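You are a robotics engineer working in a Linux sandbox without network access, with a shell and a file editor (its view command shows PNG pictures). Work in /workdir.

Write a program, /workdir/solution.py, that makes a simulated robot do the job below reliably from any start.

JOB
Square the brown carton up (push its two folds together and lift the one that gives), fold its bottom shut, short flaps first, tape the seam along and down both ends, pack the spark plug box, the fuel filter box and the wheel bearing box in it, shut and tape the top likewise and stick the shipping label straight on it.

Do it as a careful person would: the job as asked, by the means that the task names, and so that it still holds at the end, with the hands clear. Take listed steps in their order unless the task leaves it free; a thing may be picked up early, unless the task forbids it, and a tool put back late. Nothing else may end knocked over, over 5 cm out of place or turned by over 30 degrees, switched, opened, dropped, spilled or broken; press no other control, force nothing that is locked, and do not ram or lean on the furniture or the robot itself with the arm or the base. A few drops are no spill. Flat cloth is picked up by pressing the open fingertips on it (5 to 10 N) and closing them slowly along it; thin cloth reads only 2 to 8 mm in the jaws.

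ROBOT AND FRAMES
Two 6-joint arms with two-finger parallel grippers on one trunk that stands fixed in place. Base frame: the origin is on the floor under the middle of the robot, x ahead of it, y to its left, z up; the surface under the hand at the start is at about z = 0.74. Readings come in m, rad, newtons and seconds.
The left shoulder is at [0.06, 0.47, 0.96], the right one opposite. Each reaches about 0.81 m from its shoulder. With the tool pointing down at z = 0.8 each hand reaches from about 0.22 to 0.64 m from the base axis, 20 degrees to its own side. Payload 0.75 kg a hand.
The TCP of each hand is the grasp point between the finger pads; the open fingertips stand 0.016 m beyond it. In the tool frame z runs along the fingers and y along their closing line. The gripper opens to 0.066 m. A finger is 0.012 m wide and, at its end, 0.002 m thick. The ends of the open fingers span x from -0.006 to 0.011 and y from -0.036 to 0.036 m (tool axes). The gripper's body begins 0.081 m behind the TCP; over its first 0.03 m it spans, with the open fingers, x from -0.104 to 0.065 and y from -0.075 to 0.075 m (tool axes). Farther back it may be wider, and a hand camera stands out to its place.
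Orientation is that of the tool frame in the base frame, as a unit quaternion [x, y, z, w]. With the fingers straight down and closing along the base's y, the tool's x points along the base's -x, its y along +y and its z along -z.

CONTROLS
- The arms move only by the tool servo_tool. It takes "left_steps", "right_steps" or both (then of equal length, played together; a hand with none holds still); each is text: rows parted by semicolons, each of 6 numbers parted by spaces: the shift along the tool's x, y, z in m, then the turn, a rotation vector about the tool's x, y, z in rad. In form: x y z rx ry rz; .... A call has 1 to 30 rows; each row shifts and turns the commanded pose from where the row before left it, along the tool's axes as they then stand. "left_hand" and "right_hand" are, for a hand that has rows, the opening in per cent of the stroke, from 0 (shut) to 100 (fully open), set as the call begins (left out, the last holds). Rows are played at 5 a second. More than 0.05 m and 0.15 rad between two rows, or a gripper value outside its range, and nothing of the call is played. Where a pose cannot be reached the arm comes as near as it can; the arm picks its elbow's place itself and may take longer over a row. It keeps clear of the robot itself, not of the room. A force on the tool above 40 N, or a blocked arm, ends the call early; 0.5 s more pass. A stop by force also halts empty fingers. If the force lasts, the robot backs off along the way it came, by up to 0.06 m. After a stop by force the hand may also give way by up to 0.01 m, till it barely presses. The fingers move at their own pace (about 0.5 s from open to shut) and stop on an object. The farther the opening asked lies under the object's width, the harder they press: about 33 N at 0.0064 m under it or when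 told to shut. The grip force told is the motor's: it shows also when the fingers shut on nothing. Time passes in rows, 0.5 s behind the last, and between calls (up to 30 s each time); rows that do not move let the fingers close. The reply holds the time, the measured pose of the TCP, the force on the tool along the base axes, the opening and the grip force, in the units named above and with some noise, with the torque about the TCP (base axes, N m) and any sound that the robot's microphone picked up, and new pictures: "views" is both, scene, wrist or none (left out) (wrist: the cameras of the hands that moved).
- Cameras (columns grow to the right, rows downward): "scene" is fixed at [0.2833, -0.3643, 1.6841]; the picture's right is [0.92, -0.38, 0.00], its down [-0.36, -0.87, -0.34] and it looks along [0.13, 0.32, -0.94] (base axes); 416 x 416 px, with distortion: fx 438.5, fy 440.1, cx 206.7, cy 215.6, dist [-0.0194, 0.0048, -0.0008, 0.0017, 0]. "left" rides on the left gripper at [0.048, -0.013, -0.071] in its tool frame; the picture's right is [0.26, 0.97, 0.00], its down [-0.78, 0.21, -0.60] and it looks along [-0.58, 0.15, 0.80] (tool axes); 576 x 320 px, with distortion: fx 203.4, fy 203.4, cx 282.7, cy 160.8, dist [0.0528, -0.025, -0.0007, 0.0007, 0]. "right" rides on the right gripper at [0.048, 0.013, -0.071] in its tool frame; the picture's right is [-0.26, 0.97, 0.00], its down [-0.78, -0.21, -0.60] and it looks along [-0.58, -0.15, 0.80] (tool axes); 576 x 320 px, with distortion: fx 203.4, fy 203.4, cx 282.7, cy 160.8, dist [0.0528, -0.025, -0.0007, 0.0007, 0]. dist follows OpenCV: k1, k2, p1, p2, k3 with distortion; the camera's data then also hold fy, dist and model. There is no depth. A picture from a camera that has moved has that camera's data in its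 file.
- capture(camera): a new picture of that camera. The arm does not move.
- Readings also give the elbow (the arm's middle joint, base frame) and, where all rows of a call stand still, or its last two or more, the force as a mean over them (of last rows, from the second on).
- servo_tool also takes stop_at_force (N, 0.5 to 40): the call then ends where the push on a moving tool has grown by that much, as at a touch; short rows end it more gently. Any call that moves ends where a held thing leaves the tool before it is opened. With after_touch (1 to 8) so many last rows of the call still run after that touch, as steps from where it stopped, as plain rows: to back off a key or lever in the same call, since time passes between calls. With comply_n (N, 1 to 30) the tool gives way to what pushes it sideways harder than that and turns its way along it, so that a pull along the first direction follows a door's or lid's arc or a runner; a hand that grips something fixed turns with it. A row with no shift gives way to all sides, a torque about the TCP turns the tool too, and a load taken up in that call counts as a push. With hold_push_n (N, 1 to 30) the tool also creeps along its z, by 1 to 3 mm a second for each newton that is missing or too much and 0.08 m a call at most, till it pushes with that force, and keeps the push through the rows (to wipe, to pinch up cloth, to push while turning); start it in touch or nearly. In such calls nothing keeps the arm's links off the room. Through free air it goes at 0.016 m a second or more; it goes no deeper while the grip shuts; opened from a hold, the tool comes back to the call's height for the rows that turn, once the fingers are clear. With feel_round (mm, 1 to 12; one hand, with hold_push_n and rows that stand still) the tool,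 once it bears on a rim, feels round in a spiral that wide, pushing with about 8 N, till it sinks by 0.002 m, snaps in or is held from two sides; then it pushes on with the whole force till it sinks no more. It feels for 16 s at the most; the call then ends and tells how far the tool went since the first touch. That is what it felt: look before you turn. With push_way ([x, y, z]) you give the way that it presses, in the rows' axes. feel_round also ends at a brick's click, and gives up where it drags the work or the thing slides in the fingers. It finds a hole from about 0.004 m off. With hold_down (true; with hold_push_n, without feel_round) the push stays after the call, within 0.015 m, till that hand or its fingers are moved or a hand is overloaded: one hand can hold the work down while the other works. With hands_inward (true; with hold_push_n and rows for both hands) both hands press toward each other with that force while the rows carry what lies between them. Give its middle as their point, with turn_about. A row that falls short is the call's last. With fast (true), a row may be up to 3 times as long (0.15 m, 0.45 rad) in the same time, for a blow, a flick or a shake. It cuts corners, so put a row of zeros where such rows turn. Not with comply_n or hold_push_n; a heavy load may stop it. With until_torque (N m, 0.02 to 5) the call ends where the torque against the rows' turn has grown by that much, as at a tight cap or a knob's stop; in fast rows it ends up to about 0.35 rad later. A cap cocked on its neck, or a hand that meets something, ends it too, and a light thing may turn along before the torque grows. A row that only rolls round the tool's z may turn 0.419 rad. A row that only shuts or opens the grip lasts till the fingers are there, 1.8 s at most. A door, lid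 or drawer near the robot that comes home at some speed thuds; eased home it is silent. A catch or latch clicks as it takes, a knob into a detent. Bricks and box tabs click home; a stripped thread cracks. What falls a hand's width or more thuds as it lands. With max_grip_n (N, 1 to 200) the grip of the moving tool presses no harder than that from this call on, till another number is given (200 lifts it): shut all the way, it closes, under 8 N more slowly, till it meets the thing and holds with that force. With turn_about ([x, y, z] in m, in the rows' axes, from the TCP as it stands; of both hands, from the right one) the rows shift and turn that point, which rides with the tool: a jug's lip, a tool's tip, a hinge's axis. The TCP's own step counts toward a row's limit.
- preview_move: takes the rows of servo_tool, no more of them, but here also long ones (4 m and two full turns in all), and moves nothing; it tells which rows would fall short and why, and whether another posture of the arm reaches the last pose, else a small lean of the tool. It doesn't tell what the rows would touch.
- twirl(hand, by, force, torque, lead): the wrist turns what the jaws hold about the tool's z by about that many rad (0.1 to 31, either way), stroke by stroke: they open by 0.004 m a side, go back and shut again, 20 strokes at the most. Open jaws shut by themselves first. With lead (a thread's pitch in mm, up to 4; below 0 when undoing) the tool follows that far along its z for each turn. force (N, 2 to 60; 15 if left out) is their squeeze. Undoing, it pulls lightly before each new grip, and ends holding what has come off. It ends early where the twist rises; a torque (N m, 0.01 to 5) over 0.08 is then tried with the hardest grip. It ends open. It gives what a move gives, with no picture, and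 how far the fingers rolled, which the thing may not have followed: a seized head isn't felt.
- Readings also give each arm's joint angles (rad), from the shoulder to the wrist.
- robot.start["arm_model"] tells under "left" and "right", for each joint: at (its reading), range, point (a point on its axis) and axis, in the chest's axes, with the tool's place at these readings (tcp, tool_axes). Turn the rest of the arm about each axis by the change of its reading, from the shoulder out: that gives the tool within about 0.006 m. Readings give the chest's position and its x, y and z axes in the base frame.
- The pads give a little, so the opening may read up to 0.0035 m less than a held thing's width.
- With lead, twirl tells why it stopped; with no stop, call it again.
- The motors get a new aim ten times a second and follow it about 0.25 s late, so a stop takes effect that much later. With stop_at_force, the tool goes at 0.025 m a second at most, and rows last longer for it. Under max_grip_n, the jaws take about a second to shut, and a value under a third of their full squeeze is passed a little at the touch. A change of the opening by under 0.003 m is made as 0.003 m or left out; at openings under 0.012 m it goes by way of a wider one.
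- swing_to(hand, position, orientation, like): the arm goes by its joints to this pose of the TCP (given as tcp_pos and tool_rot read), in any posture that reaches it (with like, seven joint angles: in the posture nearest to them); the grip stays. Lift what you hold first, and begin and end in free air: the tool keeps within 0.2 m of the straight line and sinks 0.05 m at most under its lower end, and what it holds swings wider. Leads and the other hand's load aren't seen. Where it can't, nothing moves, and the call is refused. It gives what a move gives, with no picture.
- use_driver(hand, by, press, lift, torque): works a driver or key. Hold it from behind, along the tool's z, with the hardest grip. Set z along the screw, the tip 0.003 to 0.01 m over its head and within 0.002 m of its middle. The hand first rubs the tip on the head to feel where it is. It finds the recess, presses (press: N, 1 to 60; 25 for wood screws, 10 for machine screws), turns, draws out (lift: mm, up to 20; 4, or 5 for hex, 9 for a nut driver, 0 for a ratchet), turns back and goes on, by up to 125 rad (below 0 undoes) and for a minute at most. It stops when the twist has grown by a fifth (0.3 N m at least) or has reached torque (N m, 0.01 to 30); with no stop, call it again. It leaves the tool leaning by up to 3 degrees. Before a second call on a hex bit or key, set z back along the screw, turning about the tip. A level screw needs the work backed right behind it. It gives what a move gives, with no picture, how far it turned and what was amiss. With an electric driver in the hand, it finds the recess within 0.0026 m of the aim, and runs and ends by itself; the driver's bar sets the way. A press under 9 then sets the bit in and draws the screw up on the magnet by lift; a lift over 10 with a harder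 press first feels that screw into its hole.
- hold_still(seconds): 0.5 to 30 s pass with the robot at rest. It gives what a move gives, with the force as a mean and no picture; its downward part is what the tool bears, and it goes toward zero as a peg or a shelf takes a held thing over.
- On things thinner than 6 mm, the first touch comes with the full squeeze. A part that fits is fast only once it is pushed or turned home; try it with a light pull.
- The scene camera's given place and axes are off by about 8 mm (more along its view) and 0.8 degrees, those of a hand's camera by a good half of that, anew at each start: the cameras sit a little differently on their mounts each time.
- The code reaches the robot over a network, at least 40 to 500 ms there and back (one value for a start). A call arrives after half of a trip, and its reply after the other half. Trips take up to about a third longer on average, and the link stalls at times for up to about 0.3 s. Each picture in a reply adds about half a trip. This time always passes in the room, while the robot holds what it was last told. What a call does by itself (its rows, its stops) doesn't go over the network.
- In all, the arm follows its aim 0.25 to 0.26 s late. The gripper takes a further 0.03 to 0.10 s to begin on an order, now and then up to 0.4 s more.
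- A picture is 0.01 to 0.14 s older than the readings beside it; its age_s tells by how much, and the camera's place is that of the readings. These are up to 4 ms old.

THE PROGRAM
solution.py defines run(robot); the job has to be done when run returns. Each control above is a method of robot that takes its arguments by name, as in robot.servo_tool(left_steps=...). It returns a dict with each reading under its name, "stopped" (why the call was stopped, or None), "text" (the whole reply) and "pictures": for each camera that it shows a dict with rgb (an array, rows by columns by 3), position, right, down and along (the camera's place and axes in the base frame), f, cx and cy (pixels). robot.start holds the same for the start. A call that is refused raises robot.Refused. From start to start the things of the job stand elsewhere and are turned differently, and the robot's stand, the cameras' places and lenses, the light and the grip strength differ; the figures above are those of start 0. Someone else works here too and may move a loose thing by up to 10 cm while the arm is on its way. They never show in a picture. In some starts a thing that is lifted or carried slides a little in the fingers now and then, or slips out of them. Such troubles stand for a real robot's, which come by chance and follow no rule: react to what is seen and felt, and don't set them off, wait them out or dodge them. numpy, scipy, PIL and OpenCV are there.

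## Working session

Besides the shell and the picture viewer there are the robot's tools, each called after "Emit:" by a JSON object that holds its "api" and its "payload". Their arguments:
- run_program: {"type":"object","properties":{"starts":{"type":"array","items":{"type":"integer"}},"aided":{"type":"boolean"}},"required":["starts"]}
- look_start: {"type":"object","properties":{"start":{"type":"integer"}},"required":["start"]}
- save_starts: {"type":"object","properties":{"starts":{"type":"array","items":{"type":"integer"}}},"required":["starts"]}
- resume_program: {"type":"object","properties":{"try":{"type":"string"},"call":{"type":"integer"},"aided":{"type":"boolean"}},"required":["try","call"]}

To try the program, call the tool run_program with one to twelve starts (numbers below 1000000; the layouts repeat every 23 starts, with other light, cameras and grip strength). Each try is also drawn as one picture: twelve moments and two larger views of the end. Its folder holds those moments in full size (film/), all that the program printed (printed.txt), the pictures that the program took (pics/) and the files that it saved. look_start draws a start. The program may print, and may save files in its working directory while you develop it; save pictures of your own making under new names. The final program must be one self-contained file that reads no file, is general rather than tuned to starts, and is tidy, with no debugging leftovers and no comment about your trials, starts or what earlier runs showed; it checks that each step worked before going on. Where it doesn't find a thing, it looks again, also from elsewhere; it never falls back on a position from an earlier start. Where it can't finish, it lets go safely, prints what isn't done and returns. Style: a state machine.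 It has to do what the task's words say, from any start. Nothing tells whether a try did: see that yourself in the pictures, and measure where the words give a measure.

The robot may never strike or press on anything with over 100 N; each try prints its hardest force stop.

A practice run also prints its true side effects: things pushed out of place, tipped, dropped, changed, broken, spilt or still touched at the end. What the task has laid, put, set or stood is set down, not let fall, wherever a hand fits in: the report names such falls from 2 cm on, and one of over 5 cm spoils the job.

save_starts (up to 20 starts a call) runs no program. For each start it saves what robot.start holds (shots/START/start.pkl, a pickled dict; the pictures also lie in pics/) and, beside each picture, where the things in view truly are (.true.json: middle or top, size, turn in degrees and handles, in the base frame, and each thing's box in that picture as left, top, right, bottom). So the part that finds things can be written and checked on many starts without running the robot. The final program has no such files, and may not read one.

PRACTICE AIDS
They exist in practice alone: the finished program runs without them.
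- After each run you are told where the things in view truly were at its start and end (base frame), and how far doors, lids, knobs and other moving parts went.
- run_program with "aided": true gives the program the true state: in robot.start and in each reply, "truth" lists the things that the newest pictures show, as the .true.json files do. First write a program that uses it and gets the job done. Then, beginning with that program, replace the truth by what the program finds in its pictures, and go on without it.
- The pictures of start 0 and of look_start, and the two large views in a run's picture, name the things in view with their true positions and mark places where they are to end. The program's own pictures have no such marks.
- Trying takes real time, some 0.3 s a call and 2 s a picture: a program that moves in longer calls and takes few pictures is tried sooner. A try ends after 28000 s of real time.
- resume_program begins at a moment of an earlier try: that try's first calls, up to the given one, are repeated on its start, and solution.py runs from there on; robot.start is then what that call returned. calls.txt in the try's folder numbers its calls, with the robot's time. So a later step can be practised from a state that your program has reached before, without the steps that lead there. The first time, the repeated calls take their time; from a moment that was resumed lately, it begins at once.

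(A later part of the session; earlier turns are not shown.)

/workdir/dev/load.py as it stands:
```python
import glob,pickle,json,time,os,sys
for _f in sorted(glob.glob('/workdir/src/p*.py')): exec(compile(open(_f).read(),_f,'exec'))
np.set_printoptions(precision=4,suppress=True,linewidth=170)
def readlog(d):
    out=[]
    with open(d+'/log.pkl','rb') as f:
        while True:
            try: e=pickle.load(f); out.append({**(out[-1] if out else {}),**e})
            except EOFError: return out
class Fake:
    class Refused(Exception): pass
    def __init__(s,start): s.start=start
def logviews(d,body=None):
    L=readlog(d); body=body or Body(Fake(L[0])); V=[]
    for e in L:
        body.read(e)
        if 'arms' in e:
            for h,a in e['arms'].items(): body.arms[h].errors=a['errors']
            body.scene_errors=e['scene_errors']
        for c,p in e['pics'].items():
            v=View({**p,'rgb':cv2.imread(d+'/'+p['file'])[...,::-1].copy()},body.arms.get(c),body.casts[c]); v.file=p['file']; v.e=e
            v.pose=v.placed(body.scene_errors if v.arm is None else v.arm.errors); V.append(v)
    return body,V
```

```bash
cd /workdir; cat src/p8_job.py src/p9_machine.py; cat dev/devjob.py
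```

```text
# ---------------------------------------------------------------- taping

GUN_VIA = gun_over(flat(0.52, 0.34, 20 * DEG), 0, 0.92, -35)   # where the gun hangs between its board and the carton
WALL, TOP = END + SHEET + ROLLER, LID + ROLLER                 # the roller's middle on an end and on top
SEAM = np.r_[-END - vec(0.034, 0.018), np.linspace(-0.09, 0.09, 7), END + vec(0.018, 0.034)]    # from end to end
EYES_ENDS = ((0.26, 0.1, 0.17), (0.23, 0.17, 0.2))


class Taper(Folder):
    """The states that use the tape gun. The right hand holds the long flaps down meanwhile."""

    gun = gun_place = None

    def fetch_gun(self):
        """Takes the gun by its handle and rolls it up on the rim of its roll, where the fingers can bear it."""
        gun, left = self.gun, self.left
        self.find(gun, [left], swing=math.pi)
        self.approach(gun, lambda: {left: grasping(gun.pose).back(0.07)}, -1, left_hand=70)
        self.move({left: grasping(gun.pose)}, speed=0.05)
        self.settle(left)
        self.grip(left, 0)
        self.pause(0.5)
        if not 0.016 < left.width < 0.028:
            raise Trouble("the handle of the tape gun is not in the fingers")
        place = self.gun_place = gun.pose
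        self.take(left, gun, left.pose.inv() @ place)
        self.gauge(left, (0.004, 0.002, 0.004, 0.03, 0.002, 0.01))
        gun.hold = (about(0.01 * Z, ry(-4.5 * DEG)) @ GUN_GRIP.inv()).shifted(gun.hold @ GUN_GRIP.p)
        self.move({left: [rolled(place, angle, -0.003 * cos(angle)) @ GUN_GRIP for angle in range(15, 86, 10)]},
                  speed=0.06, spin=0.4, push={left: 1.5 * Z})
        left.load, left.probe = (GUN_MASS, gun.hold @ GUN_CENTRE), gun.hold.p
        self.move({left: rolled(place, 85, 0.1) @ gun.hold.inv()}, speed=0.06, push={left: 0 * Z})
        return "tape"

    def roll(self, *stations, speed=0.035):
        """Leads the roller through stations: place along the seam, height, lean, and push forward and upward."""
        self.follow([self.left], lambda _, *station: taping(self.gun.hold, self.carton.pose, *station), stations,
                    speed=speed, spin=0.35)
        self.expect([self.left], 0.016, "the roller has left its way")

    def hold_down(self, pose):
        """Shifts the right hand's hold on the carton's top, while the roller keeps the carton down."""
        right = self.right
        self.press({right: 0 * Z}, 3)
        self.move({right: [right.target.back(0.03).shifted(0.01 * Z), pose.back(0.03).shifted(0.005 * Z)]})
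        self.move({right: pose}, speed=0.04)
        self.press({right: -20 * Z})

    def tape(self):
        """Lays one strip up the near end, along the seam and down the far end, and cuts it.

        On the ends the handle leans far over, so that the push on the roller does not pry the fingers open.
        """
        K, left = self.carton.pose, self.left
        way = (GUN_VIA, gun_over(flat(0.36, 0.2, 25 * DEG), 0, K.p[2] + 0.14, -35), gun_over(K, -0.14, 0.12, -42))
        self.move({left: [pose @ self.gun.hold.inv() for pose in way]})
        self.gauge(left, (0.002, 0.001, 0.0007, 0.02, 0.15, 0.02))
        left.probe = self.gun.hold.p
        self.roll((-WALL - 0.009, 0.04, -46), speed=0.06)
        self.settle(left)
        self.heard = []
        self.roll((-WALL, 0.019, -46), speed=0.015)
        for push in (4.5, 6, 8):
            self.roll(*[(-WALL, 0.019, -46, push)] * 3)
            if "rip" in self.heard:
                break
        else:
            raise Trouble("the tape did not stick to the near end")
        self.roll((-WALL, 0.025, -48, push, 1), (-WALL, 0.05, -52, push, 1), speed=0.025)
        self.roll((-WALL, 0.062, -48, 2, 1), (-0.123, 0.074, -34, 0.5, 1), (-0.104, 0.072, -12, 1.5, 0), speed=0.025)
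        self.roll((-0.104, TOP, -8, 1.5, -1), (-0.102, TOP, -8, 1.5, -5), (-0.099, TOP, -8, 1.5, -10), speed=0.01)
        self.roll((-0.085, TOP, -8, 1, -10))
        self.hold_down(holding_side(K))
        self.roll((0, TOP, -8, 1, -10), (0.06, TOP, 0, 1, -9), (0.1, TOP, 20, 1, -7))
        self.hold_down(straddling(K @ Pose(-0.06 * X)))
        self.roll((0.104, TOP, 20, 1, -6), (0.125, 0.064, 25, 1, 0), (0.1335, 0.052, 35, 0, -1), (0.1335, 0.044, 60, 0, -1),
                  (0.13, 0.038, 86, 0, -0.5), (WALL, 0.038, 86), (WALL, 0.038, 86, -6.5, 0), speed=0.02)
        self.roll((WALL, 0.033, 86, -6.5, -1), (WALL, 0.008, 86, -6.5, -1), speed=0.02)
        self.heard = []
        for lean in range(48, 17, -6):
            self.roll((WALL, 0.016, lean, -2.5, 0))
            if "snap" in self.heard:
                break
        self.roll((WALL + 0.025, 0.02, lean + 5))
        self.roll((0.17, 0.09, 35), speed=0.1)
        return "return_gun"

    def return_gun(self):
        """Lays the gun down where it lay, and takes the right hand off the carton."""
        gun, left, right = self.gun, self.left, self.right
        tool = gun.hold.inv()
        self.move({left: [pose @ tool for pose in (GUN_VIA, rolled(self.gun_place, 85, 0.1), rolled(self.gun_place, 85, 0.015))]})
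        self.settle(left)
        self.move({left: rolled(self.gun_place, 85) @ tool}, speed=0.03)
        left.load = (0.4 * GUN_MASS, left.load[1])
        self.move({left: [rolled(self.gun_place, angle) @ tool for angle in (75, 60, 45, 30, 20, 10)]}, speed=0.06, spin=0.4)
        self.leave(left, self.gun_place)
        self.grip(left, 0.046)
        self.move({left: left.target.back(0.1)}, speed=0.08)
        self.press({right: 0 * Z})
        self.move({right: right.target.back(0.04).shifted(0.03 * Z)})
        return "check_seam"

    def tape_in(self, view):
        """At each point of SEAM, whether the view shows tape (1), bare card (-1) or neither (0)."""
        K, x = self.carton.pose, np.clip(SEAM, -END - SHEET, END + SHEET)
        across = np.r_[np.linspace(-0.012, 0.012, 10), np.linspace(0.044, 0.062, 5), np.linspace(-0.062, -0.044, 5)]
        points = np.stack([K @ np.column_stack([x, 0 * x + y, LID - abs(SEAM - x)]) for y in across], 1)
        normals = np.where((SEAM == x)[:, None], Z, np.outer(np.sign(x), K.R[:, 0]))
        sights = view.pose.p - points[:, 0]
        uv = view.project(points).reshape(len(SEAM), -1, 2)
        _, red, yellow = np.moveaxis(pick(view.tints, uv).reshape(len(SEAM), 4, 5, 3).mean(2), 2, 0)
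        clear = view.shows(uv).all(1) & (yellow > 0.12).all(1)
        clear &= (sights * normals).sum(1) > 0.3 * np.linalg.norm(sights, axis=1)
        return clear * np.sign(red[:, :2].min(1) - red[:, 2:].mean(1) - 0.035)

    def check_seam(self):
        """Looks from both ends whether the tape lies along the seam and down the walls."""
        carton, votes = self.carton, np.zeros(len(SEAM))
        carton.spread = STANDING_SPREAD[:7]
        for x, y, z in EYES_ENDS:
            views = self.look_at(carton.pose.p, {arm: carton.pose.R @ (arm.side * x, arm.side * y, z) for arm in self.both})
            if not self.fit(carton, views):
                views = self.find(carton, self.both)
            votes += sum(map(self.tape_in, views[1:]))
            if (votes > 0).all():
                break
        if (votes < 0).any() or (votes > 0).mean() < 0.8:
            raise Trouble("the tape does not cover the seam and both ends")
        return "lay_down" if self.end == "bottom" else "fetch_label"


# ---------------------------------------------------------------- packing and labelling

FLOOR = -0.0448
# Size and colours of each box; its place in the carton; the lean of the fingers, and how far along the box they grip.
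SPARES = {"spark plug box": ((0.088, 0.026, 0.026), (RED, WHITE, UNCLEAR), (0.024, 0.014), 10, -0.01),
          "fuel filter box": ((0.07, 0.036, 0.034), (GREEN, WHITE, UNCLEAR, MAT), (0.02, -0.026), 10, -0.004),
          "wheel bearing box": ((0.048, 0.048, 0.024), (BLUE, WHITE, UNCLEAR), (-0.046, 0), 0, 0.008)}
LABEL_Y = -0.035
PEELING = ((-0.052, 0.008), (-0.08, 0.025), (-0.13, 0.06), (-0.16, 0.1))       # along and above the feeder
LAYING = ((-0.024, 0.054), (-0.033, 0.04), (-0.039, 0.025), (-0.042, 0.01))    # along and above the carton's top


class Job(Taper):
    """The state machine."""

    label = feeder = nip = None

    def take_stock(self):
        """Calibrates the arms and cameras, and finds everything on the table."""
        (blank, gun_board, spares), views, _ = survey(self)
        self.blank, self.gun, self.label = make_flat_carton(blank.place), make_gun(), make_label()
        self.boxes = [make_box(name, *spare[:2]) for name, spare in SPARES.items()]
        leaflet = make_leaflet()
        boards = [block("board", flat(*slab.place, TABLE), (*slab.size, 0.006)) for slab in (gun_board, spares)]
        self.spares_board = boards[1]
        self.things += [*boards, self.blank, block("tub", flat(0.7, -0.62, 0, TABLE), (0.5, 0.4, 0.11))]
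        wanted = [(leaflet, (0.68, 0), 0.12, 0.1), (self.gun, gun_board.place, 0.2, math.pi)]
        wanted += [(thing, spares.place, 0.2, math.pi / 2) for thing in (self.label, *self.boxes)]
        for thing, near, reach, swing in wanted:
            thing.pose.p[:2] = near[:2]
            showing = [view for view in views if view.shows(view.project(thing.pose.p + 0.03 * Z))[0]]
            if not self.spot(thing, showing, reach, swing):
                self.find(thing, [self.left if near[1] > 0 else self.right], reach, swing)
            self.things.append(thing)
        label = self.label
        if (label.pose.p[:2] - spares.place[:2]) @ label.pose.R[:2, 0] < 0:
            label.pose = label.pose @ Pose(R=rz(math.pi))
        self.feeder = block("feeder", label.pose @ Pose((0.026, 0, -0.0755)), (0.118, 0.12, 0.075))
        self.things.append(self.feeder)
        return "make_room"

    def best_pinch(self, box):
        """The tool's pose in the frame of a box that leaves the hand most room to pick it up."""
        (length, width, height), _, _, lean, along = SPARES[box.name]
        right, solids = self.right, self.obstacles(box, self.table)

        def worth(pinch):
            poses = [(box.pose @ pinch).shifted(up * Z) for up in (0, 0.03, 0.07)]
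            room = min(right.room(pose, 1) for pose in poses)
            if room < 0.1:
                return -1.0
            postures = [right.ik(pose, 1) for pose in poses]
            gap = min(self.clearance(right, postures, solids, width + 0.02).min(), 0.012)
            return gap + 0.004 * min(room, 0.4) - 0.001 * abs(postures[0][5])

        headings = range(0, 360, 90 if length == width else 180)
        return max((pinching(Pose(), height, heading, lean, along) for heading in headings), key=worth)

    def holds(self, box):
        return abs(self.right.width - SPARES[box.name][0][1]) < 0.006

    def fetch_box(self):
        box, right = self.boxes[0], self.right
        (_, width, height), _, _, lean, along = SPARES[box.name]
        self.find(box, [right], swing=math.pi / 2)
        self.approach(box, lambda: {right: (box.pose @ self.best_pinch(box)).shifted(0.045 * Z)}, 1,
                      right_hand=min(100, 100 * (width + 0.02) / STROKE))
        self.move({right: box.pose @ self.best_pinch(box)}, speed=0.05)
        self.settle(right)
        self.grip(right, 0, 12)
        self.pause(0.7)
        if not self.holds(box):
            raise Trouble(f"the {box.name} is not in the fingers")
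        self.take(right, box, pinching(Pose(), height, 0, lean, along).inv())
        self.move({right: right.target.shifted(0.04 * Z)}, speed=0.05)
        return "pack"

    def pack(self):
        """Sets the box in the fingers down on the carton's floor."""
        box, right, carton = self.boxes[0], self.right, self.carton
        (_, _, height), _, (x, y), lean, along = SPARES[box.name]
        pinch = pinching(Pose(), height, 0, lean, along)

        def over():
            return carton.pose @ Pose((x / 2 - 0.02, y / 2 - 0.01, 0.11 + height / 2)) @ pinch

        self.approach(carton, lambda: {right: over()}, 1, watch=[self.left])
        self.gauge(right, (0.006, 0.001, 0.004, 0.02, 0.15, 0.02))
        spot = carton.pose @ Pose((x, y, FLOOR + height / 2 + 0.002))
        lowest = (spot @ pinch @ box.hold @ box.cloud)[:, 2].min()
        down = (spot @ pinch).shifted((spot.p[2] - height / 2 - lowest) * Z)
        self.move({right: [down.shifted(up * Z) for up in (0.09, 0.02)]}, speed=0.07)
        self.settle(right)
        self.move({right: down}, speed=0.03)
        if not self.holds(box):
            raise Lost(f"the {box.name} has left the fingers")
        self.leave(right, spot)
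        self.grip(right, right.width + 0.009, 12)
        self.move({right: [down.shifted(0.09 * Z), over()]}, speed=0.08)
        self.boxes.pop(0)
        if not self.fit(carton, self.views(*self.both)):
            self.find(carton, self.both)
        return "place"

    def best_nip(self):
        """The turn of the fingers that leaves the hand room both at the feeder and over the carton."""
        right, solids = self.right, self.obstacles(self.label, self.feeder, self.carton)

        def worth(yaw):
            poses = [nipping(self.label.pose, yaw, *station) for station in PEELING]
            poses += [nipping(self.carton.pose, yaw, x, LID + z, LABEL_Y) for x, z in LAYING]
            room = min(right.room(pose, -1) for pose in poses)
            if room < 0.05:
                return -1.0
            gap = self.clearance(right, [right.ik(pose, -1) for pose in poses], solids, 0.03).min()
            return min(gap, 0.02) + 0.05 * min(room, 0.2) - 0.00005 * abs(yaw)

        return max(range(-70, 71, 10), key=worth)

    def fetch_label(self):
        """Nips the end of the label that stands out from the feeder, and peels it off."""
        label, right = self.label, self.right
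        self.find(label, [right])
        yaw = self.nip = self.best_nip()
        self.approach(label, lambda: {right: nipping(label.pose, yaw, -0.085, 0.004)}, -1, right_hand=40, max_grip_n=200)
        self.move({right: [nipping(label.pose, yaw, x, 0) for x in (-0.07, -0.043 - 0.004 * abs(sin(yaw)))]}, speed=0.04)
        self.settle(right, within=0.001)
        self.grip(right, 0)
        self.pause(0.7)
        self.move({right: [nipping(label.pose, yaw, *station) for station in PEELING]}, speed=0.03)
        self.things.remove(label)
        return "stick_label"

    def stick_label(self):
        """Lowers the label onto the top, free end first, and dabs it down with the left hand."""
        K, left, right = self.carton.pose, self.left, self.right

        def dab(x, y, up=0.0):
            return K @ resting(vec(x, LABEL_Y + y, LID + 0.0005 + up), slant(-90, 35))

        self.move({right: [nipping(K, self.nip, -0.09, LID + 0.12, LABEL_Y - 0.05), nipping(K, self.nip, -0.024, LID + 0.07, LABEL_Y)]})
        self.settle(right)
        self.move({right: [nipping(K, self.nip, x, LID + z, LABEL_Y) for x, z in LAYING]}, speed=0.025)
        self.travel({left: left.posture(dab(0.02, 0, 0.05), 1)}, left_hand=55)
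        self.anchor(left)
        self.move({left: dab(0.02, 0, 0.012)})
        self.move({left: dab(0.02, 0)}, speed=0.02)
        self.press({left: -8 * Z})
        self.grip(right, 0.008)
        self.move({right: nipping(K, self.nip, -0.062, LID + 0.008, LABEL_Y)}, speed=0.02)
        self.move({right: nipping(K, self.nip, -0.1, LID + 0.04, LABEL_Y)}, speed=0.04)
        self.travel({right: REST})
        for x, y in ((-0.03, 0), (-0.03, 0.024), (-0.03, -0.024), (0.03, -0.024), (0.03, 0.024)):
            self.press({left: 0 * Z}, 2)
            self.move({left: [left.target.shifted(0.015 * Z), dab(x, y, 0.015)]}, speed=0.06)
            self.move({left: dab(x, y)}, speed=0.025)
            self.press({left: -8 * Z})
        self.press({left: 0 * Z}, 2)
        self.move({left: left.target.shifted(0.05 * Z)})
        self.label.pose = K @ Pose((0, LABEL_Y, LID + 0.0005))
        self.find(self.label, self.both)
        return "finish"

    def finish(self):
        self.travel({arm: REST for arm in self.both})


# ---------------------------------------------------------------- the machine

class Machine(Job):
    """Runs the states, and decides where to go on when one of them fails."""

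    TRIES = 3

    def __init__(self, robot):
        super().__init__(robot)
        self.state = "take_stock"
        self.failures = Counter()

    def step(self):
        self.attempt = self.failures[self.state, self.end]
        try:
            self.state = getattr(self, self.state)()
        except Trouble as trouble:
            self.recover(trouble)

    def recover(self, trouble):
        self.state = None

    def work(self):
        while self.state:
            self.step()


def run(robot):
    Machine(robot).work()
"""Dev(Machine): logs, checkpoints per state (ck_<n>_<state>.pkl), resumes by clock+joints."""
from harness import *
import load
def mm(v): return np.round(np.asarray(v)*1000).astype(int).tolist()
def dg(v): return np.round(np.asarray(v)/DEG).astype(int).tolist()
def true_carton(T):
    g=lambda n:T.get(('brown carton '+n).strip())
    W={n:vec(*g(n)['centre']) for n in ('','back wall','left wall','right wall') if g(n)}
    fl=' '.join('%s%s%.0f'%(w[2][0].upper(),w[3][0],t['now']) for n,t in sorted(T.items()) for w in [n.split()] if n.endswith('flap') and abs(t['now'])>3)
    if len(W)<3: return 'walls %d %s'%(len(W),fl)
    for a,b,c,d in (('','back wall','left wall','right wall'),('left wall','right wall','','back wall')):
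        for a,b in ((a,b),(b,a)):
            if a not in W: W[a]=W[c]+W[d]-W[b]
    c=np.mean(list(W.values()),0); x=W['left wall']-W['right wall']; y=W['']-W['back wall']
    s=math.asin(np.clip(unit(x)@unit(y),-1,1))/DEG
    if abs(unit(x)[2])>0.03 or abs(unit(y)[2])>0.03: fl+=' rise%.0f/%.0f'%(math.asin(unit(x)[2])/DEG,math.asin(unit(y)[2])/DEG)
    if abs(unit(x)[2])<0.5: h=wrap(math.atan2(x[1],x[0]),math.pi)/DEG
    else: h=wrap(math.atan2(y[1],y[0])-math.pi/2,math.pi)/DEG
    return 'TRUE %s h%.1f s%.1f %s'%(mm(c),h,s,fl)
class Dev(Machine):
    STOP=None; RECOVER=False; QUIET=False
    def fit(s,thing,views):
        before=thing.pose; got=[]; real=load.refine
        def spy(*a,**k): r=real(*a,**k); got.append(r); got.append((thing.pose,thing.shape)); return r
        load.refine=spy
        try: ok=super().fit(thing,views)
        finally: load.refine=real
        if s.state!='take_stock' or not ok:
            (sh,n),(P,S)=got[:2]; d,a=before.gap(P); T=s.robot.fresh; t=''
            if thing.name=='carton': t='%s %s'%(dg(S[:5]),true_carton(T))
            else:
                nm={'flat carton':'brown carton','tape gun':'red tape gun','label':'shipping label'}.get(thing.name,thing.name)
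                tt=[v for k,v in T.items() if k.endswith(nm)]
                if tt: t='TRUE %s y%.0f'%(mm(tt[0]['centre']),tt[0]['yaw'])
            say(' %d fit %s %s v%d %.2f/%d d%.0f,%.1f %s h%.1f %s'%(s.robot.n,thing.name[:6],'ok' if ok else 'NO',len(views),sh,n,d*1000,a/DEG,mm(P.p),math.atan2(-P.R[0,1],P.R[1,1])/DEG,t))
        return ok
    def expect(s,arms,within,trouble):
        if max(a.miss for a in arms)>0.55*within:
            say(' %d exp %s: %s'%(s.robot.n,trouble[:22],' '.join('%s%s F%s'%(a.name[0],mm(a.pose.p-a.target.p),np.round(a.force).astype(int).tolist()) for a in arms)))
        super().expect(arms,within,trouble)
    def gauge(s,arm,spread):
        before=arm.held.hold; super().gauge(arm,spread); G=arm.pose@before; t=s.robot.fresh.get('red tape gun')
        if arm.held is s.gun: tr=gun_off(G,true_gun(t,G)) if t else ''
        else:
            t=[v for k,v in s.robot.fresh.items() if k.endswith(arm.held.name)]
            tr='%s yaw%.0f tilt%.0f'%(mm(G.inv()@vec(*t[0]['centre'])),wrap(t[0]['yaw']*DEG-G.yaw,math.pi/2)/DEG,t[0]['tilt']) if t else ''
        say(' %d gauge'%s.robot.n,gun_off(G,arm.held.pose),dg(arm.held.shape),'TRUE',tr)
    def roll(s,*st,**k):
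        super().roll(*st,**k); t=s.robot.fresh.get('red tape gun'); K=s.carton.pose; G=s.left.pose@s.gun.hold
        if t: G=true_gun(t,G)
        k=K.inv()@G; say(' %d roll'%s.robot.n,[round(float(x),3) for x in st[-1]],'T' if t else 'm',mm(k.p),'lean %.0f ax %s'%(math.atan2(-k.R[0,0],-k.R[2,0])/DEG,dg(k.R[[0,2],2])),'r',mm(s.right.pose.p-s.right.target.p))
    def tape_in(s,v):
        r=super().tape_in(v); keep=load.SEAM; d=np.arange(0.004,0.1,0.003); load.SEAM=np.r_[-END-SHEET-d,END+SHEET+d]
        try: f=super().tape_in(v).reshape(2,-1)
        finally: load.SEAM=keep
        if v.arm: say('  tape',v.arm.name[0],''.join('-.#'[int(x)+1] for x in r),'legs',[''.join('-.#'[int(x)+1] for x in row) for row in f if row.any()])
        return r
    TRACE={}
    def errs(s): return ' '.join('%s%s F%s'%(a.name[0],mm(a.pose.p-a.target.p),np.round(a.force).astype(int).tolist()) for a in s.both)
    def follow(s,arms,grip,stations,**o):
        k,cams=s.TRACE.get(grip.__name__,(0,()))
        if not k: return super().follow(arms,grip,stations,**o)
        for i in range(0,len(stations),k):
            super().follow(arms,grip,stations[i:i+k],**o); e=s.errs()
            for c in cams: s.look(c)
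            say(' %d tr'%s.robot.n,[round(float(x),3) for x in stations[i:i+k][-1] if np.isscalar(x)][:3],e,true_carton(s.robot.fresh))
    def checkpoint(s,name=None):
        if 'clock' not in s.robot.last: s.pause(0.5)
        px=s.robot; s.robot=None; e=px.last
        key=(round(e['clock'],2),tuple(np.round(s.left.q,3)),tuple(np.round(s.right.q,3)))
        fn='ck_%03d_%s.pkl'%(px.n,name or s.state); cls=s.__class__; s.__class__=Dev; pickle.dump((s,px.n),open(fn,'wb')); s.robot=px; s.__class__=cls
        with open('ck_index.txt','a') as f: f.write(json.dumps([key[0],key[1]+key[2],fn,px.n])+'\n')
    def step(s):
        if s.STOP and s.STOP(s): say('STOP before',s.state,s.end,'call',s.robot.n,'t%.0f'%s.robot.clock); s.state=None; return
        if s.robot.n: s.checkpoint()
        say('== %s %s call %d t%.0f'%(s.state,s.end,s.robot.n,s.robot.clock))
        super().step()
    def recover(s,trouble):
        say('TROUBLE',s.state,s.end,'call',s.robot.n,trouble,[l.strip().split('/')[-1] for l in traceback.format_exc().splitlines() if '/src/p' in l][1:4])
        if not s.RECOVER:
            for c in ('scene','left','right'): s.look(c)
            say(true_carton(s.robot.fresh)); s.state=None; return
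        super().recover(trouble)
def start(robot,cls=Dev):
    e=robot.start
    if e['clock']<0.5:
        px=Proxy(robot); j=cls(px); px.body=j; return j
    best=None
    for d,line in [(f.split('/')[-2],l) for f in sorted(glob.glob('/workdir/runs/*/ck_index.txt')) for l in open(f)]:
        t,q,fn,n=json.loads(line)
        qq=np.r_[np.delete(e['left_joint angles'],2),np.delete(e['right_joint angles'],2)] if 'left_joint angles' in e else np.array(q)
        miss=abs(t-e['clock'])+100*abs(qq-q).max()
        if best is None or miss<=best[0]: best=(miss,d,fn)
    j,n=pickle.load(open('/workdir/runs/%s/%s'%best[1:],'rb')); j.__class__=cls
    px=Proxy(robot,n); j.robot=px; px.body=j; j.read(e); say('RESUMED',best); return j
def go(robot,stop=None,recover=False,cls=Dev):
    try:
        j=start(robot,cls); cls.STOP=staticmethod(stop) if stop else None; cls.RECOVER=recover
        j.work(); say('END t%.0f wall %.0f calls %d'%(j.robot.clock,time.time()-j.robot.t0,j.robot.n))
    except Exception: say(traceback.format_exc()[-1200:])
def true_gun(t,G):
    from scipy.optimize import least_squares
    def f(x):
        P=G@nudge(x)
        return np.r_[(P@vec(-0.141,0.05,0)-t['centre'])/0.0005,(P@vec(-0.234,0.033,0)-t['handles'][0])/0.0005,(math.acos(min(1,P.R[2,2]))/DEG-t['tilt'])/0.4,wrap(P.yaw-t['yaw']*DEG)/DEG/0.4*np.hypot(*P.R[:2,0]),x[3:]/0.1]
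    return G@nudge(least_squares(f,np.zeros(6)).x)
def gun_off(G,P):
    D=G.inv()@P; return '%s %s'%(mm(D.p),np.round(rotvec(D.R)/DEG,1).tolist())
```

```bash
cd /workdir; cat src/p3_sight.py; sed -n 165,195p src/p1_core.py; cat dev/use.sh dev/lg.sh dev/ed.py dev/f9.py dev/f7.py; ls dev; ls runs | tail -20
```

```text
# ---------------------------------------------------------------- models of things, and finding them in pictures

@lru_cache
def prism(sides):
    """Normals of the faces of a unit prism about z, and its edges: both ends and both faces."""
    angles = np.arange(sides) * 2 * math.pi / sides
    normals = np.vstack([[rz(a) @ X for a in angles], Z, -Z])
    corners = [rz(a) @ vec(1, math.tan(math.pi / sides), 0) for a in angles]
    edges = [edge for i, c in enumerate(corners) for edge in (
        (c - Z, c + Z, i, (i + 1) % sides), (corners[i - 1] + Z, c + Z, i, sides), (corners[i - 1] - Z, c - Z, i, sides + 1))]
    return (normals, *(np.array(column) for column in zip(*edges)))


class Solid:
    """A box, or a cylinder about its z, and the colours that it shows, the main one first."""

    def __init__(self, frame, half, colours=(), sides=4):
        self.frame, self.half, self.colours, self.sides = frame, np.asarray(half, float), colours, sides

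    def placed(self, pose):
        return Solid(pose @ self.frame, self.half, self.colours, self.sides)

    def distance(self, points):
        local = abs(self.frame.inv() @ points)
        if self.sides > 4:
            local[..., 0], local[..., 1] = np.hypot(local[..., 0], local[..., 1]), 0
        out = local - self.half
        return np.linalg.norm(np.maximum(out, 0), axis=-1) + np.minimum(out.max(-1), 0)

    def points(self, step):
        """Points all over the solid."""
        half = self.half * (0.7, 0.7, 1) if self.sides > 4 else self.half
        return self.frame @ lattice(-half, half, step)

    def hides(self, eye, points):
        normals = prism(self.sides)[0]
        start, end = ((self.frame.inv() @ p) / self.half @ normals.T for p in (eye, points))
        with np.errstate(divide="ignore", invalid="ignore"):
            reach = (1 - start) / (end - start)
        enters, leaves = np.where(end < start, reach, 0).max(1), np.where(end >= start, reach, 1).min(1)
        return (leaves - np.maximum(enters, 0)) * np.linalg.norm(points - eye, axis=1) > 0.0015

    def contour(self, eye, step):
        """Points of the outline as seen from the eye, and the way it runs there, in the solid's frame."""
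        normals, start, end, first, second = prism(self.sides)
        facing = normals @ ((self.frame.inv() @ eye) / self.half) > 1
        rim = facing[first] != facing[second]
        start, run = start[rim] * self.half, (end - start)[rim] * self.half
        length = np.linalg.norm(run, axis=1)
        counts = np.round(length / step).astype(int)
        which = np.repeat(np.arange(len(run)), counts)
        shares = (np.arange(len(which)) - (counts.cumsum() - counts)[which] + 0.5) / counts[which]
        return start[which] + run[which] * shares[:, None], (run / length[:, None])[which]


class Thing:
    """Something on the table or in a hand: solids in a frame that may be found anew."""

    spread = (0.02, 0.02, 0, 0, 0, 0.1)       # how far it may be off along and about each axis, then in its shape

    def __init__(self, name, parts, pose=None, step=0.005):
        self.name, self.fixed, self.pose, self.step = name, parts, pose or Pose(), step
        self.shape = np.zeros(0)
        self.hold = None                      # its pose in the frame of the tool that carries it

    def parts(self, shape):
        return self.fixed

    def moved(self, change, frame):
        """Pose and shape after a shift and turn in the frame and a change of the shape."""
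        return frame @ nudge(change) @ frame.inv() @ self.pose, self.shape + change[6:]

    def built(self, pose, shape):
        return [part.placed(pose) for part in self.parts(shape)]

    @property
    def solids(self):
        return self.built(self.pose, self.shape)

    @property
    def middle(self):
        return np.mean([solid.frame.p for solid in self.solids], axis=0)

    @cached_property
    def cloud(self):
        return np.vstack([part.points(0.025) for part in self.parts(self.shape)])


class Outline:
    """Points on the visible outlines of solids in one view, with the edges that lie near each."""

    def __init__(self, view, solids, screens, step, reach, only=None):
        eye = view.pose.p
        chosen = [i for i, solid in enumerate(solids) if solid.colours and only in (None, i)]
        rims = [solids[i].contour(eye, step) for i in chosen]
        self.view, self.owner = view, np.repeat(chosen, [len(rim[0]) for rim in rims])
        self.local, runs = (np.vstack(part) for part in zip(*rims))
        points = self.points(solids)
        uv = view.project(points)
        along = view.project(self.points(solids, 0.001 * runs)) - uv
        seen = view.shows(uv) & (np.linalg.norm(along, axis=1) > 0.1)
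        for solid in solids + screens:
            seen[seen] = ~solid.hides(eye, points[seen])
        inward = view.project(self.points(solids, -0.01 * self.local))[seen] - uv[seen]
        self.owner, self.local, self.uv, along = self.owner[seen], self.local[seen], uv[seen], along[seen]
        along /= np.linalg.norm(along, axis=1, keepdims=True)
        self.out = along[:, ::-1] * (1, -1)
        self.out *= -np.sign((self.out * inward).sum(1))[:, None]
        self.places = self.weights = np.zeros((0, 1))
        self.clear = np.zeros(0, bool)
        if seen.any():
            self.search(solids, along, reach)

    def points(self, solids, shift=0.0):
        turns, places = (np.array([getattr(s.frame, part) for s in solids])[self.owner] for part in "Rp")
        return np.einsum("nij,nj->ni", turns, self.local + shift) + places

    def search(self, solids, along, reach):
        steps = np.arange(-reach - 3, reach + 4)
        line = self.uv[:, None] + self.out[:, None] * steps[:, None]
        slopes = np.stack([pick(image, line) for image in self.view.slopes], -1)
        across, lengthwise = (np.linalg.norm(np.einsum("nscd,nd->nsc", slopes, way), axis=2) for way in (self.out, along))
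        before, peak, after = across[:, 2:-4], across[:, 3:-3], across[:, 4:-2]
        colours = pick(self.view.colours, line, cv2.INTER_NEAREST)
        own = np.array([np.isin(np.arange(8), solid.colours) for solid in solids])[self.owner[:, None], colours]
        strength = np.clip((peak - 2 * lengthwise[:, 3:-3] - 0.01) / 0.05, 0, 1) * (peak > before) * (peak >= after)
        self.weights = (strength * own[:, :-6] * np.where(own[:, 6:], 0.5, 1.0)
                        * np.where(colours[:, 6:] == UNCLEAR, 0.3, 1.0))
        self.places = steps[3:-3] + 0.5 * (before - after) / np.minimum(before - 2 * peak + after, -1e-9) * (strength > 0)
        self.clear = (colours[:, [reach, reach + 6]] != UNCLEAR).all(1)

    def pull(self, blur):
        """How surely each point has an edge within about so many pixels, and how far out that lies."""
        odds = self.weights * np.exp(-0.5 * (self.places / blur) ** 2)
        total = odds.sum(1)
        return total / (total + 0.2), (odds * self.places).sum(1) / (total + 1e-9)


def refine(thing, views, screens, spread, frame, blur=6.0):
    """Fits a thing's outline to the edges in the views; spread tells how far each figure may be off in the frame.

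    Returns the share of the outline that has an edge, and the number of its points in clear view.
    """
    spread = np.r_[spread, np.zeros(6 + len(thing.shape) - len(spread))]
    free, change = np.nonzero(spread)[0], np.zeros(len(spread))
    for blur in np.geomspace(max(blur, 1000 * thing.step), 1.2, 11):
        solids = thing.built(*thing.moved(change, frame))
        varied = [thing.built(*thing.moved(change + 1e-4 * np.eye(len(spread))[i], frame)) for i in free]
        H, g = np.diag(spread[free] ** -2.0), -change[free] / spread[free] ** 2
        found = count = 0
        for view in views:
            line = Outline(view, solids, screens, thing.step, math.ceil(2.5 * blur))
            if not len(line.uv):
                continue
            sure, offset = line.pull(blur)
            J = np.column_stack([((view.project(line.points(s)) - line.uv) * line.out).sum(1) for s in varied]) / 1e-4
            H += J.T @ (J * sure[:, None]) * 0.1 / blur
            g += J.T @ (sure * offset) * 0.1 / blur
            found, count = found + (sure[line.clear] > 0.4).sum(), count + line.clear.sum()
        change[free] += np.linalg.solve(H, g) * (1.5 if blur > 2 else 1.0)
    thing.pose, thing.shape = thing.moved(change, frame)
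    return found / max(count, 1), count


def votes(solids, views, step, poses, against=1.0):
    """For each pose, how well the colours in the views agree with the solids standing there: -1 to 1."""
    turns, places = np.array([pose.R for pose in poses]), np.array([pose.p for pose in poses])
    total, count = np.zeros(len(poses)), 0
    for solid in solids:
        if not solid.colours:
            continue
        worth = np.float32([0, -1, -1, -0.3, -0.3, -0.3, -0.3, -0.3]) * against
        worth[list(solid.colours[1:])], worth[solid.colours[0]] = 0, 1
        inner = Solid(solid.frame, np.maximum(solid.half - 0.003, 0), sides=solid.sides).points(step)
        points = np.einsum("pij,nj->pni", turns, inner) + places[:, None]
        for view in views:
            total += worth[pick(view.colours, view.project(points).reshape(len(poses), -1, 2), cv2.INTER_NEAREST)].sum(1)
            count += len(inner)
    return total / count


def seek(thing, views, reach, swing):
    """Puts a thing where its colours are, within a reach and a turn about the upright from where it was."""
    rng = np.random.default_rng(0)
    parts, span = thing.parts(thing.shape), vec(reach, reach, swing)
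    trials = rng.uniform(-span, span, (2500, 3))
    for against, blur in ((0, 0.15), (0.3, 0.08), (1, 0.04), (1, 0.02), (1, 0.0)):
        poses = [Pose(thing.pose.p + (x, y, 0), rz(yaw) @ thing.pose.R) for x, y, yaw in trials]
        best = np.argsort(-votes(parts, views, 5 * thing.step, poses, against))[:15]
        trials = np.vstack([trials[best], np.repeat(trials[best], 25, 0) + rng.normal(0, blur * span, (375, 3))])
    thing.pose = poses[best[0]]
        R0 = rz(s * q[0])
        R1 = R0 @ ry(q[1])
        R2 = R1 @ ry(q[2])
        R3 = R2 @ rz(s * q[3])
        R4 = R3 @ ry(q[4])
        elbow = self.shoulder + R1 @ self.UPPER
        wrist = elbow + R2[:, 2] * self.FORE
        tool = Pose(wrist + R4[:, 2] * self.HAND, R4 @ rz(s * q[5]))
        points = np.array([self.shoulder, self.shoulder, elbow, wrist, wrist, wrist])
        axes = np.array([s * Z, R0[:, 1], R0[:, 1], s * R2[:, 2], R3[:, 1], s * R4[:, 2]])
        return tool, points, axes

    def base(self, errors):
        R = turn(errors[9:12])
        return Pose(self.shoulder + errors[6:9] - R @ self.shoulder, R)

    def fk(self, q, errors=None):
        errors = self.errors if errors is None else errors
        return self.base(errors) @ self.chain(q + errors[:6])[0]

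    @property
    def wrist(self):
        """The way that the wrist is bent: 1 or -1."""
        return 1 if self.goal is None or self.goal[4] > 0 else -1

    def ik(self, pose, wrist=None):
        """Joint readings that put the tool at the pose, or None."""
        q = self.solve(self.base(self.errors).inv() @ pose, wrist or self.wrist)
        return None if q is None else q - self.errors[:6]

    def solve(self, pose, wrist):
#!/bin/bash
printf "import sys; sys.path.insert(0,'/workdir/dev')\n" > /workdir/solution.py; cat /workdir/dev/$1.py >> /workdir/solution.py; date
#!/bin/bash
# dev/lg.sh RUN [grep pattern] [tail n]: logs of all starts of a run (default newest)
r=${1:-$(ls -d /workdir/runs/* | tail -1 | xargs basename | cut -d_ -f1)}
for d in $(ls -d /workdir/runs/${r}* | sort -V); do echo "--- $(basename $d)"; grep -E "${2:-.}" $d/log.txt | tail -${3:-1000} | cut -c1-${W:-200} | sed -E 's/, /,/g'; done
def sub(f,a,b):
    f='/workdir/src/'+[x for x in __import__('os').listdir('/workdir/src') if x.startswith(f)][0]
    s=open(f).read(); assert s.count(a)==1,(f,a[:60],s.count(a)); open(f,'w').write(s.replace(a,b))
def between(f,a,b,new):
    f='/workdir/src/'+[x for x in __import__('os').listdir('/workdir/src') if x.startswith(f)][0]
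    s=open(f).read(); assert s.count(a)==1,(f,a[:60],s.count(a)); i=s.index(a); j=s.index(b,i+1) if b else len(s); open(f,'w').write(s[:i]+new+s[j:])
from devjob import *
def corners(T):
    g=lambda n:T.get(('brown carton '+n).strip())
    W={n:vec(*g(n)['centre']) for n in ('','back wall','left wall','right wall') if g(n)}
    if len(W)<3: return 'walls %d'%len(W)
    for a,b,c,d in (('','back wall','left wall','right wall'),('left wall','right wall','','back wall')):
        for a,b in ((a,b),(b,a)):
            if a not in W: W[a]=W[c]+W[d]-W[b]
    c=np.mean(list(W.values()),0); x=W['left wall']-W['right wall']; y=W['']-W['back wall']
    f=lambda p:mm(p[1:]-(0,TABLE))
    return 'Lfold%s crease%s Rfold%s rise%.0f open%.0f'%(f(c+x/2+y/2),f(c-x/2+y/2),f(c-x/2-y/2),math.atan2(x[2],x[1])/DEG,180-math.acos(unit(x)@unit(-y))/DEG)
class T(Dev):
    def follow(s,arms,grip,stations,**o):
        if grip.__name__!='forks_on_folds' or stations[0][1]<29: return super().follow(arms,grip,stations,**o)
        for i in range(1,len(stations),3):
            Cell.follow(s,arms,grip,stations[i:i+3],**o); e=' '.join('%s%s F%s'%(a.name[0],mm((a.pose@vec(-0.002,0,TIP))[1:]-(0,TABLE)),np.round(a.force[1:]).astype(int).tolist()) for a in s.both)
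            s.look('scene'); say(' %d'%s.robot.n,[round(float(x)) for x in stations[i:i+3][-1][1:3]],e,corners(s.robot.fresh))
def run(robot): go(robot,cls=T,stop=lambda s:s.state=='stand_up')
from devjob import *
def run(robot): go(robot)
__pycache__
base.py
bot.py
calls.py
cam.py
crop.py
design.py
devjob.py
dry.py
dry2.sh
dryjob.py
e1.py
e10.py
e11.py
e12.py
e13.py
e14.py
e15.py
e16.py
e17.py
e18.py
e19.py
e2.py
e20.py
e21.py
e22.py
e23.py
e24.py
e25.py
e26.py
e27.py
e28.py
e29.py
e3.py
e30.py
e31.py
e32.py
e33.py
e34.py
e35.py
e36.py
e37.py
e38.py
e39.py
e4.py
e40.py
e5.py
e6.py
e7.py
e8.py
e9.py
ed.py
f1.py
f2.py
f3.py
f4.py
f5.py
f6.py
f7.py
f8.py
f9.py
felt.py
fit1.py
fric.py
g1.py
geo.py
harness.py
lg.sh
load.py
mkworlds.py
mont.py
ortho.py
plan.py
pnp.py
rect.py
s1.py
see.py
show.py
steps.py
t1.py
t10.py
t11.py
t2.py
t20.py
t21.py
t22.py
t23.py
t24.py
t25.py
t26.py
t27.py
t28.py
t29.py
t3.py
t30.py
t31.py
t32.py
t33.py
t34.py
t35.py
t36.py
t37.py
t38.py
t39.py
t4.py
t40.py
t41.py
t42.py
t43.py
t5.py
t50.py
t6.py
t60.py
t61.py
t62.py
t63.py
t7.py
t8.py
t9.py
truth0.py
use.sh
world.py
worlds.pkl
088_start0
089_start0
090_start0
091_start0
092_start0
093_start0
094_start0
095_start0
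096_start0
097_start0
098_start0
099_start1
099_start11
099_start13
099_start15
099_start3
099_start5
099_start7
099_start8
100_start8
```

```bash
cd /workdir; dev/lg.sh 100 "." 30; dev/lg.sh 099_start8 "." 12; dev/lg.sh 099_start7 "." 12; cat dev/harness.py | head -80
```

```text
--- 100_start8
RESUMED (np.float64(0.0),'099_start8','ck_044_square.pkl')
== square bottom call 44 t69
 53 fit flat c ok v3 0.78/189 d3,0.3 [442,6,740] h-6.8 TRUE [451,76,742] y-98
 65 [45,4] l[183,11] F[-4,-8] r[-148,99] F[-4,-6] Lfold[180,13] crease[-42,1] Rfold[-154,102] rise3 open45
 67 [60,11] l[177,38] F[-3,-7] r[-138,117] F[-9,-2] Lfold[174,41] crease[-46,3] Rfold[-145,119] rise10 open59
 69 [90,22] l[132,78] F[-2,-6] r[-130,142] F[-4,-6] Lfold[130,82] crease[-79,2] Rfold[-137,144] rise21 open89
 71 [115,35] l[92,122] F[2,-7] r[-114,150] F[-2,-5] Lfold[90,127] crease[-96,2] Rfold[-122,152] rise34 open114
 73 [130,41] l[73,142] F[-4,-5] r[-98,152] F[-9,0] Lfold[71,144] crease[-99,1] Rfold[-104,154] rise40 open128
 75 [140,45] l[56,156] F[16,5] r[-99,152] F[2,3] Lfold[54,159] crease[-103,2] Rfold[-107,154] rise45 open133
 75 exp the carton did not ope: l[2,3,-1] F[-10,16,5] r[4,-5,3] F[11,2,3]
 77 [134,55] l[51,173] F[1,-7] r[-104,149] F[5,2] Lfold[48,178] crease[-87,0] Rfold[-112,151] rise53 open133
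 79 [124,63] l[63,189] F[0,-7] r[-105,139] F[-4,18] Lfold[60,192] crease[-53,0] Rfold[-112,141] rise59 open127
 81 [112,70] l[83,206] F[1,-2] r[-106,98] F[-7,11] Lfold[82,209] crease[3,0] Rfold[-113,100] rise69 open110
 83 [100,78] l[99,217] F[2,0] r[-87,48] F[-9,5] Lfold[98,220] crease[50,1] Rfold[-94,51] rise78 open97
 85 [88,85] l[110,222] F[-2,0] r[-60,12] F[-9,4] Lfold[108,224] crease[88,2] Rfold[-64,14] rise85 open90
 85 exp the carton did not ope: l[0,-4,9] F[2,-2,0] r[2,-3,1] F[-7,-9,4]
 90 fit carton ok v3 0.55/686 d7,1.7 [428,44,849] h-1.1 [-15,0,0,0,0] TRUE [429,41,850] h-1.9 s14.4  rise75/-0
STOP before stand_up bottom call 90 t127
END t127 wall 79 calls 90
--- 099_start8
== make_room bottom call 44 t69
== square bottom call 44 t69
 53 fit flat c ok v3 0.79/175 d3,0.0 [443,7,740] h-7.2 TRUE [451,76,742] y-98
 70 fit carton NO v3 0.20/725 d19,7.6 [420,21,847] h3.5 [-16,0,0,0,0] TRUE [425,40,817] h89.5 s9.9  rise0/-80
 70 fit carton NO v3 0.26/750 d17,8.5 [420,18,840] h4.5 [-36,0,0,0,0] TRUE [425,40,817] h89.5 s9.9  rise0/-80
 74 fit carton NO v3 0.25/651 d18,8.3 [420,22,847] h3.3 [-10,0,0,0,0] TRUE [425,40,817] h89.5 s9.9  rise0/-80
 74 fit carton NO v3 0.26/651 d10,7.9 [420,22,847] h3.4 [-10,0,0,0,0] TRUE [425,40,817] h89.5 s9.9  rise0/-80
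 78 fit carton NO v3 0.21/789 d17,1.7 [416,42,840] h-0.5 [-13,0,0,0,0] TRUE [425,40,817] h89.5 s9.9  rise0/-80
 78 fit carton NO v3 0.22/801 d20,3.2 [417,42,840] h-0.3 [-13,0,0,0,0] TRUE [425,40,817] h89.5 s9.9  rise0/-80
TROUBLE square bottom call 78 the carton was not found ['p7_carton.py",line 138,in square','p5_cell.py",line 167,in find']
TRUE [425,40,817] h89.5 s9.9  rise0/-80
END t138 wall 172 calls 81
--- 099_start7
== take_stock bottom call 0 t0
== make_room bottom call 44 t70
 53 fit flat c ok v3 0.73/157 d3,1.7 [475,29,740] h8.3 TRUE [465,98,742] y-84
 64 fit flat c ok v3 0.85/218 d12,13.8 [477,34,740] h-1.2 TRUE [480,101,742] y-92
== make_room bottom call 65 t117
== square bottom call 65 t117
 73 fit flat c ok v3 0.73/209 d3,0.1 [479,34,740] h-1.1 TRUE [480,101,742] y-92
 81 exp the fold was not lifte: l[-1,2,-3] F[-7,28,9] r[-1,4,3] F[5,-19,-5]
 82 exp the carton did not ope: l[-6,-8,-2] F[11,-4,-5] r[-9,14,4] F[-1,-1,-6]
TROUBLE square bottom call 82 the carton did not open between the hands ['p7_carton.py",line 132,in square','p1_core.py",line 470,in expect']
TRUE [476,6,747] h86.6 s85.2  rise1/-4
END t141 wall 158 calls 85
from load import *
import traceback
class Proxy:
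    def __init__(s,robot,n=0):
        s._r=robot; s.start=robot.start; s.Refused=robot.Refused; s.n=n; s.truth={}; s.t0=time.time(); s.clock=0; s.body=None; s.take(robot.start,'start',{})
    def take(s,r,name,kw):
        s.fresh={t['name']:t for t in r.get('truth') or []}; s.truth.update(s.fresh); s.clock=r.get('clock',s.clock); s.last=r
        e={k:v for k,v in r.items() if k!='pictures'}; e.update(call=name,kw=kw,n=s.n,wall=time.time()-s.t0,pics={})
        if s.body: e['arms']={h:dict(goal=a.goal.copy(),errors=a.errors.copy(),sent=a.sent.p.copy(),sentR=a.sent.R.copy(),push=a.push.copy()) for h,a in s.body.arms.items()}; e['scene_errors']=s.body.scene_errors
        for c,p in (r.get('pictures') or {}).items():
            e['pics'][c]={k:v for k,v in p.items() if k!='rgb'}; fn='p%04d_%s.png'%(s.n,c); e['pics'][c]['file']=fn
            cv2.imwrite(fn,p['rgb'][...,::-1])
        with open('log.pkl','ab') as f: pickle.dump(e,f)
        for line in r.get('text','').split('\n'):
            if not line.startswith(('clock','left','right','chest','pictures','truth','taken')) and line.strip(): say('  #%d %s'%(s.n,line[:200]))
        return r
    def __getattr__(s,name):
        def f(**kw):
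            r=getattr(s._r,name)(**kw); s.n+=1; return s.take(r,name,kw)
        return f
_log=[]
def say(*a):
    if not _log: _log.append(open('log.txt','w'))
    print(*a,file=_log[0],flush=True)
class NS: pass
def begin(robot,ck=None):
    if ck is None:
        px=Proxy(robot); body=Body(px); st=NS()
    else:
        body,st,n=pickle.load(open('/workdir/runs/'+ck+'.pkl','rb')); px=Proxy(robot,n); body.robot=px; body.read(robot.start)
    px.body=body; return body,st
def mark(body,st,name):
    px=body.robot; body.robot=None
    pickle.dump((body,st,px.n),open(name+'.pkl','wb')); body.robot=px; say('MARK',name,'call',px.n,'t',px.clock,'wall %.0f'%(time.time()-px.t0))
def rep(body,tag=''):
    px=body.robot; out=[]
    for a in body.arms.values():
        out.append('%s e%s F%s w%.0f'%(a.name[0],np.round((a.pose.p-a.target.p)*1000).astype(int).tolist(),np.round(a.force).astype(int).tolist(),a.width*1000))
    T=px.fresh; c=''
    for n,t in sorted(T.items()):
        if 'now' in t: w=n.split(); c+=' %s%s:%.0f'%(w[2][0].upper(),w[3][0],t['now'])
    if 'brown carton' in T: t=T['brown carton']; c+=' C%s y%.0f t%s'%(t['centre'],t['yaw'],t['tilt'])
    say('%d %s'%(px.n,tag),*out,'|',c)
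def snap(body,tag='',*cams):
    V=[body.look(c) for c in cams or ['scene']]; rep(body,tag); return V
def guarded(f):
    def run(robot):
        try: f(robot)
        except Exception: say(traceback.format_exc()[-900:])
    return run
def peek(b,arm,eye,tgt,low=0.80,keep=None,pitch=-0.3,go=True):
    """put the arm's camera at eye, looking at tgt (a little above the fingers)"""
    if not hasattr(arm,'seat'): arm.seat=b.look(arm.name).seat
    pts=np.vstack([HAND_BODY,finger_points(arm.width)]); best=[]
    for roll in np.arange(0,360,15)*DEG:
        T=Pose(eye,aim(vec(*tgt)-vec(*eye),vec(1,0.01,0.013))@rz(roll)@rx(pitch))@arm.seat.inv(); P=T@pts
        if P[:,2].min()>low and arm.room(T)>0.1 and (keep is None or keep(P)): best.append((abs(arm.ik(T)-arm.goal).max(),roll,T))
    if not best: say('no peek',eye); return None
    T=min(best,key=lambda x:x[0])[2]
    if go: b.sweep({arm:arm.ik(T)}); b.call('hold_still',seconds=0.5); return b.look(arm.name)
    return T
def cpose(b):
    """true pose of the carton from its walls: x from right wall to left wall, z along the tube (toward the top flaps)"""
    T=b.robot.fresh; g=lambda n:T.get('brown carton '+n)
    return {n:vec(*t['centre']) for n in ('left wall','right wall','back wall') for t in [g(n)] if t},{n:vec(*t['axis']) for n in ('left wall','right wall','back wall') for t in [g(n)] if t}
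```

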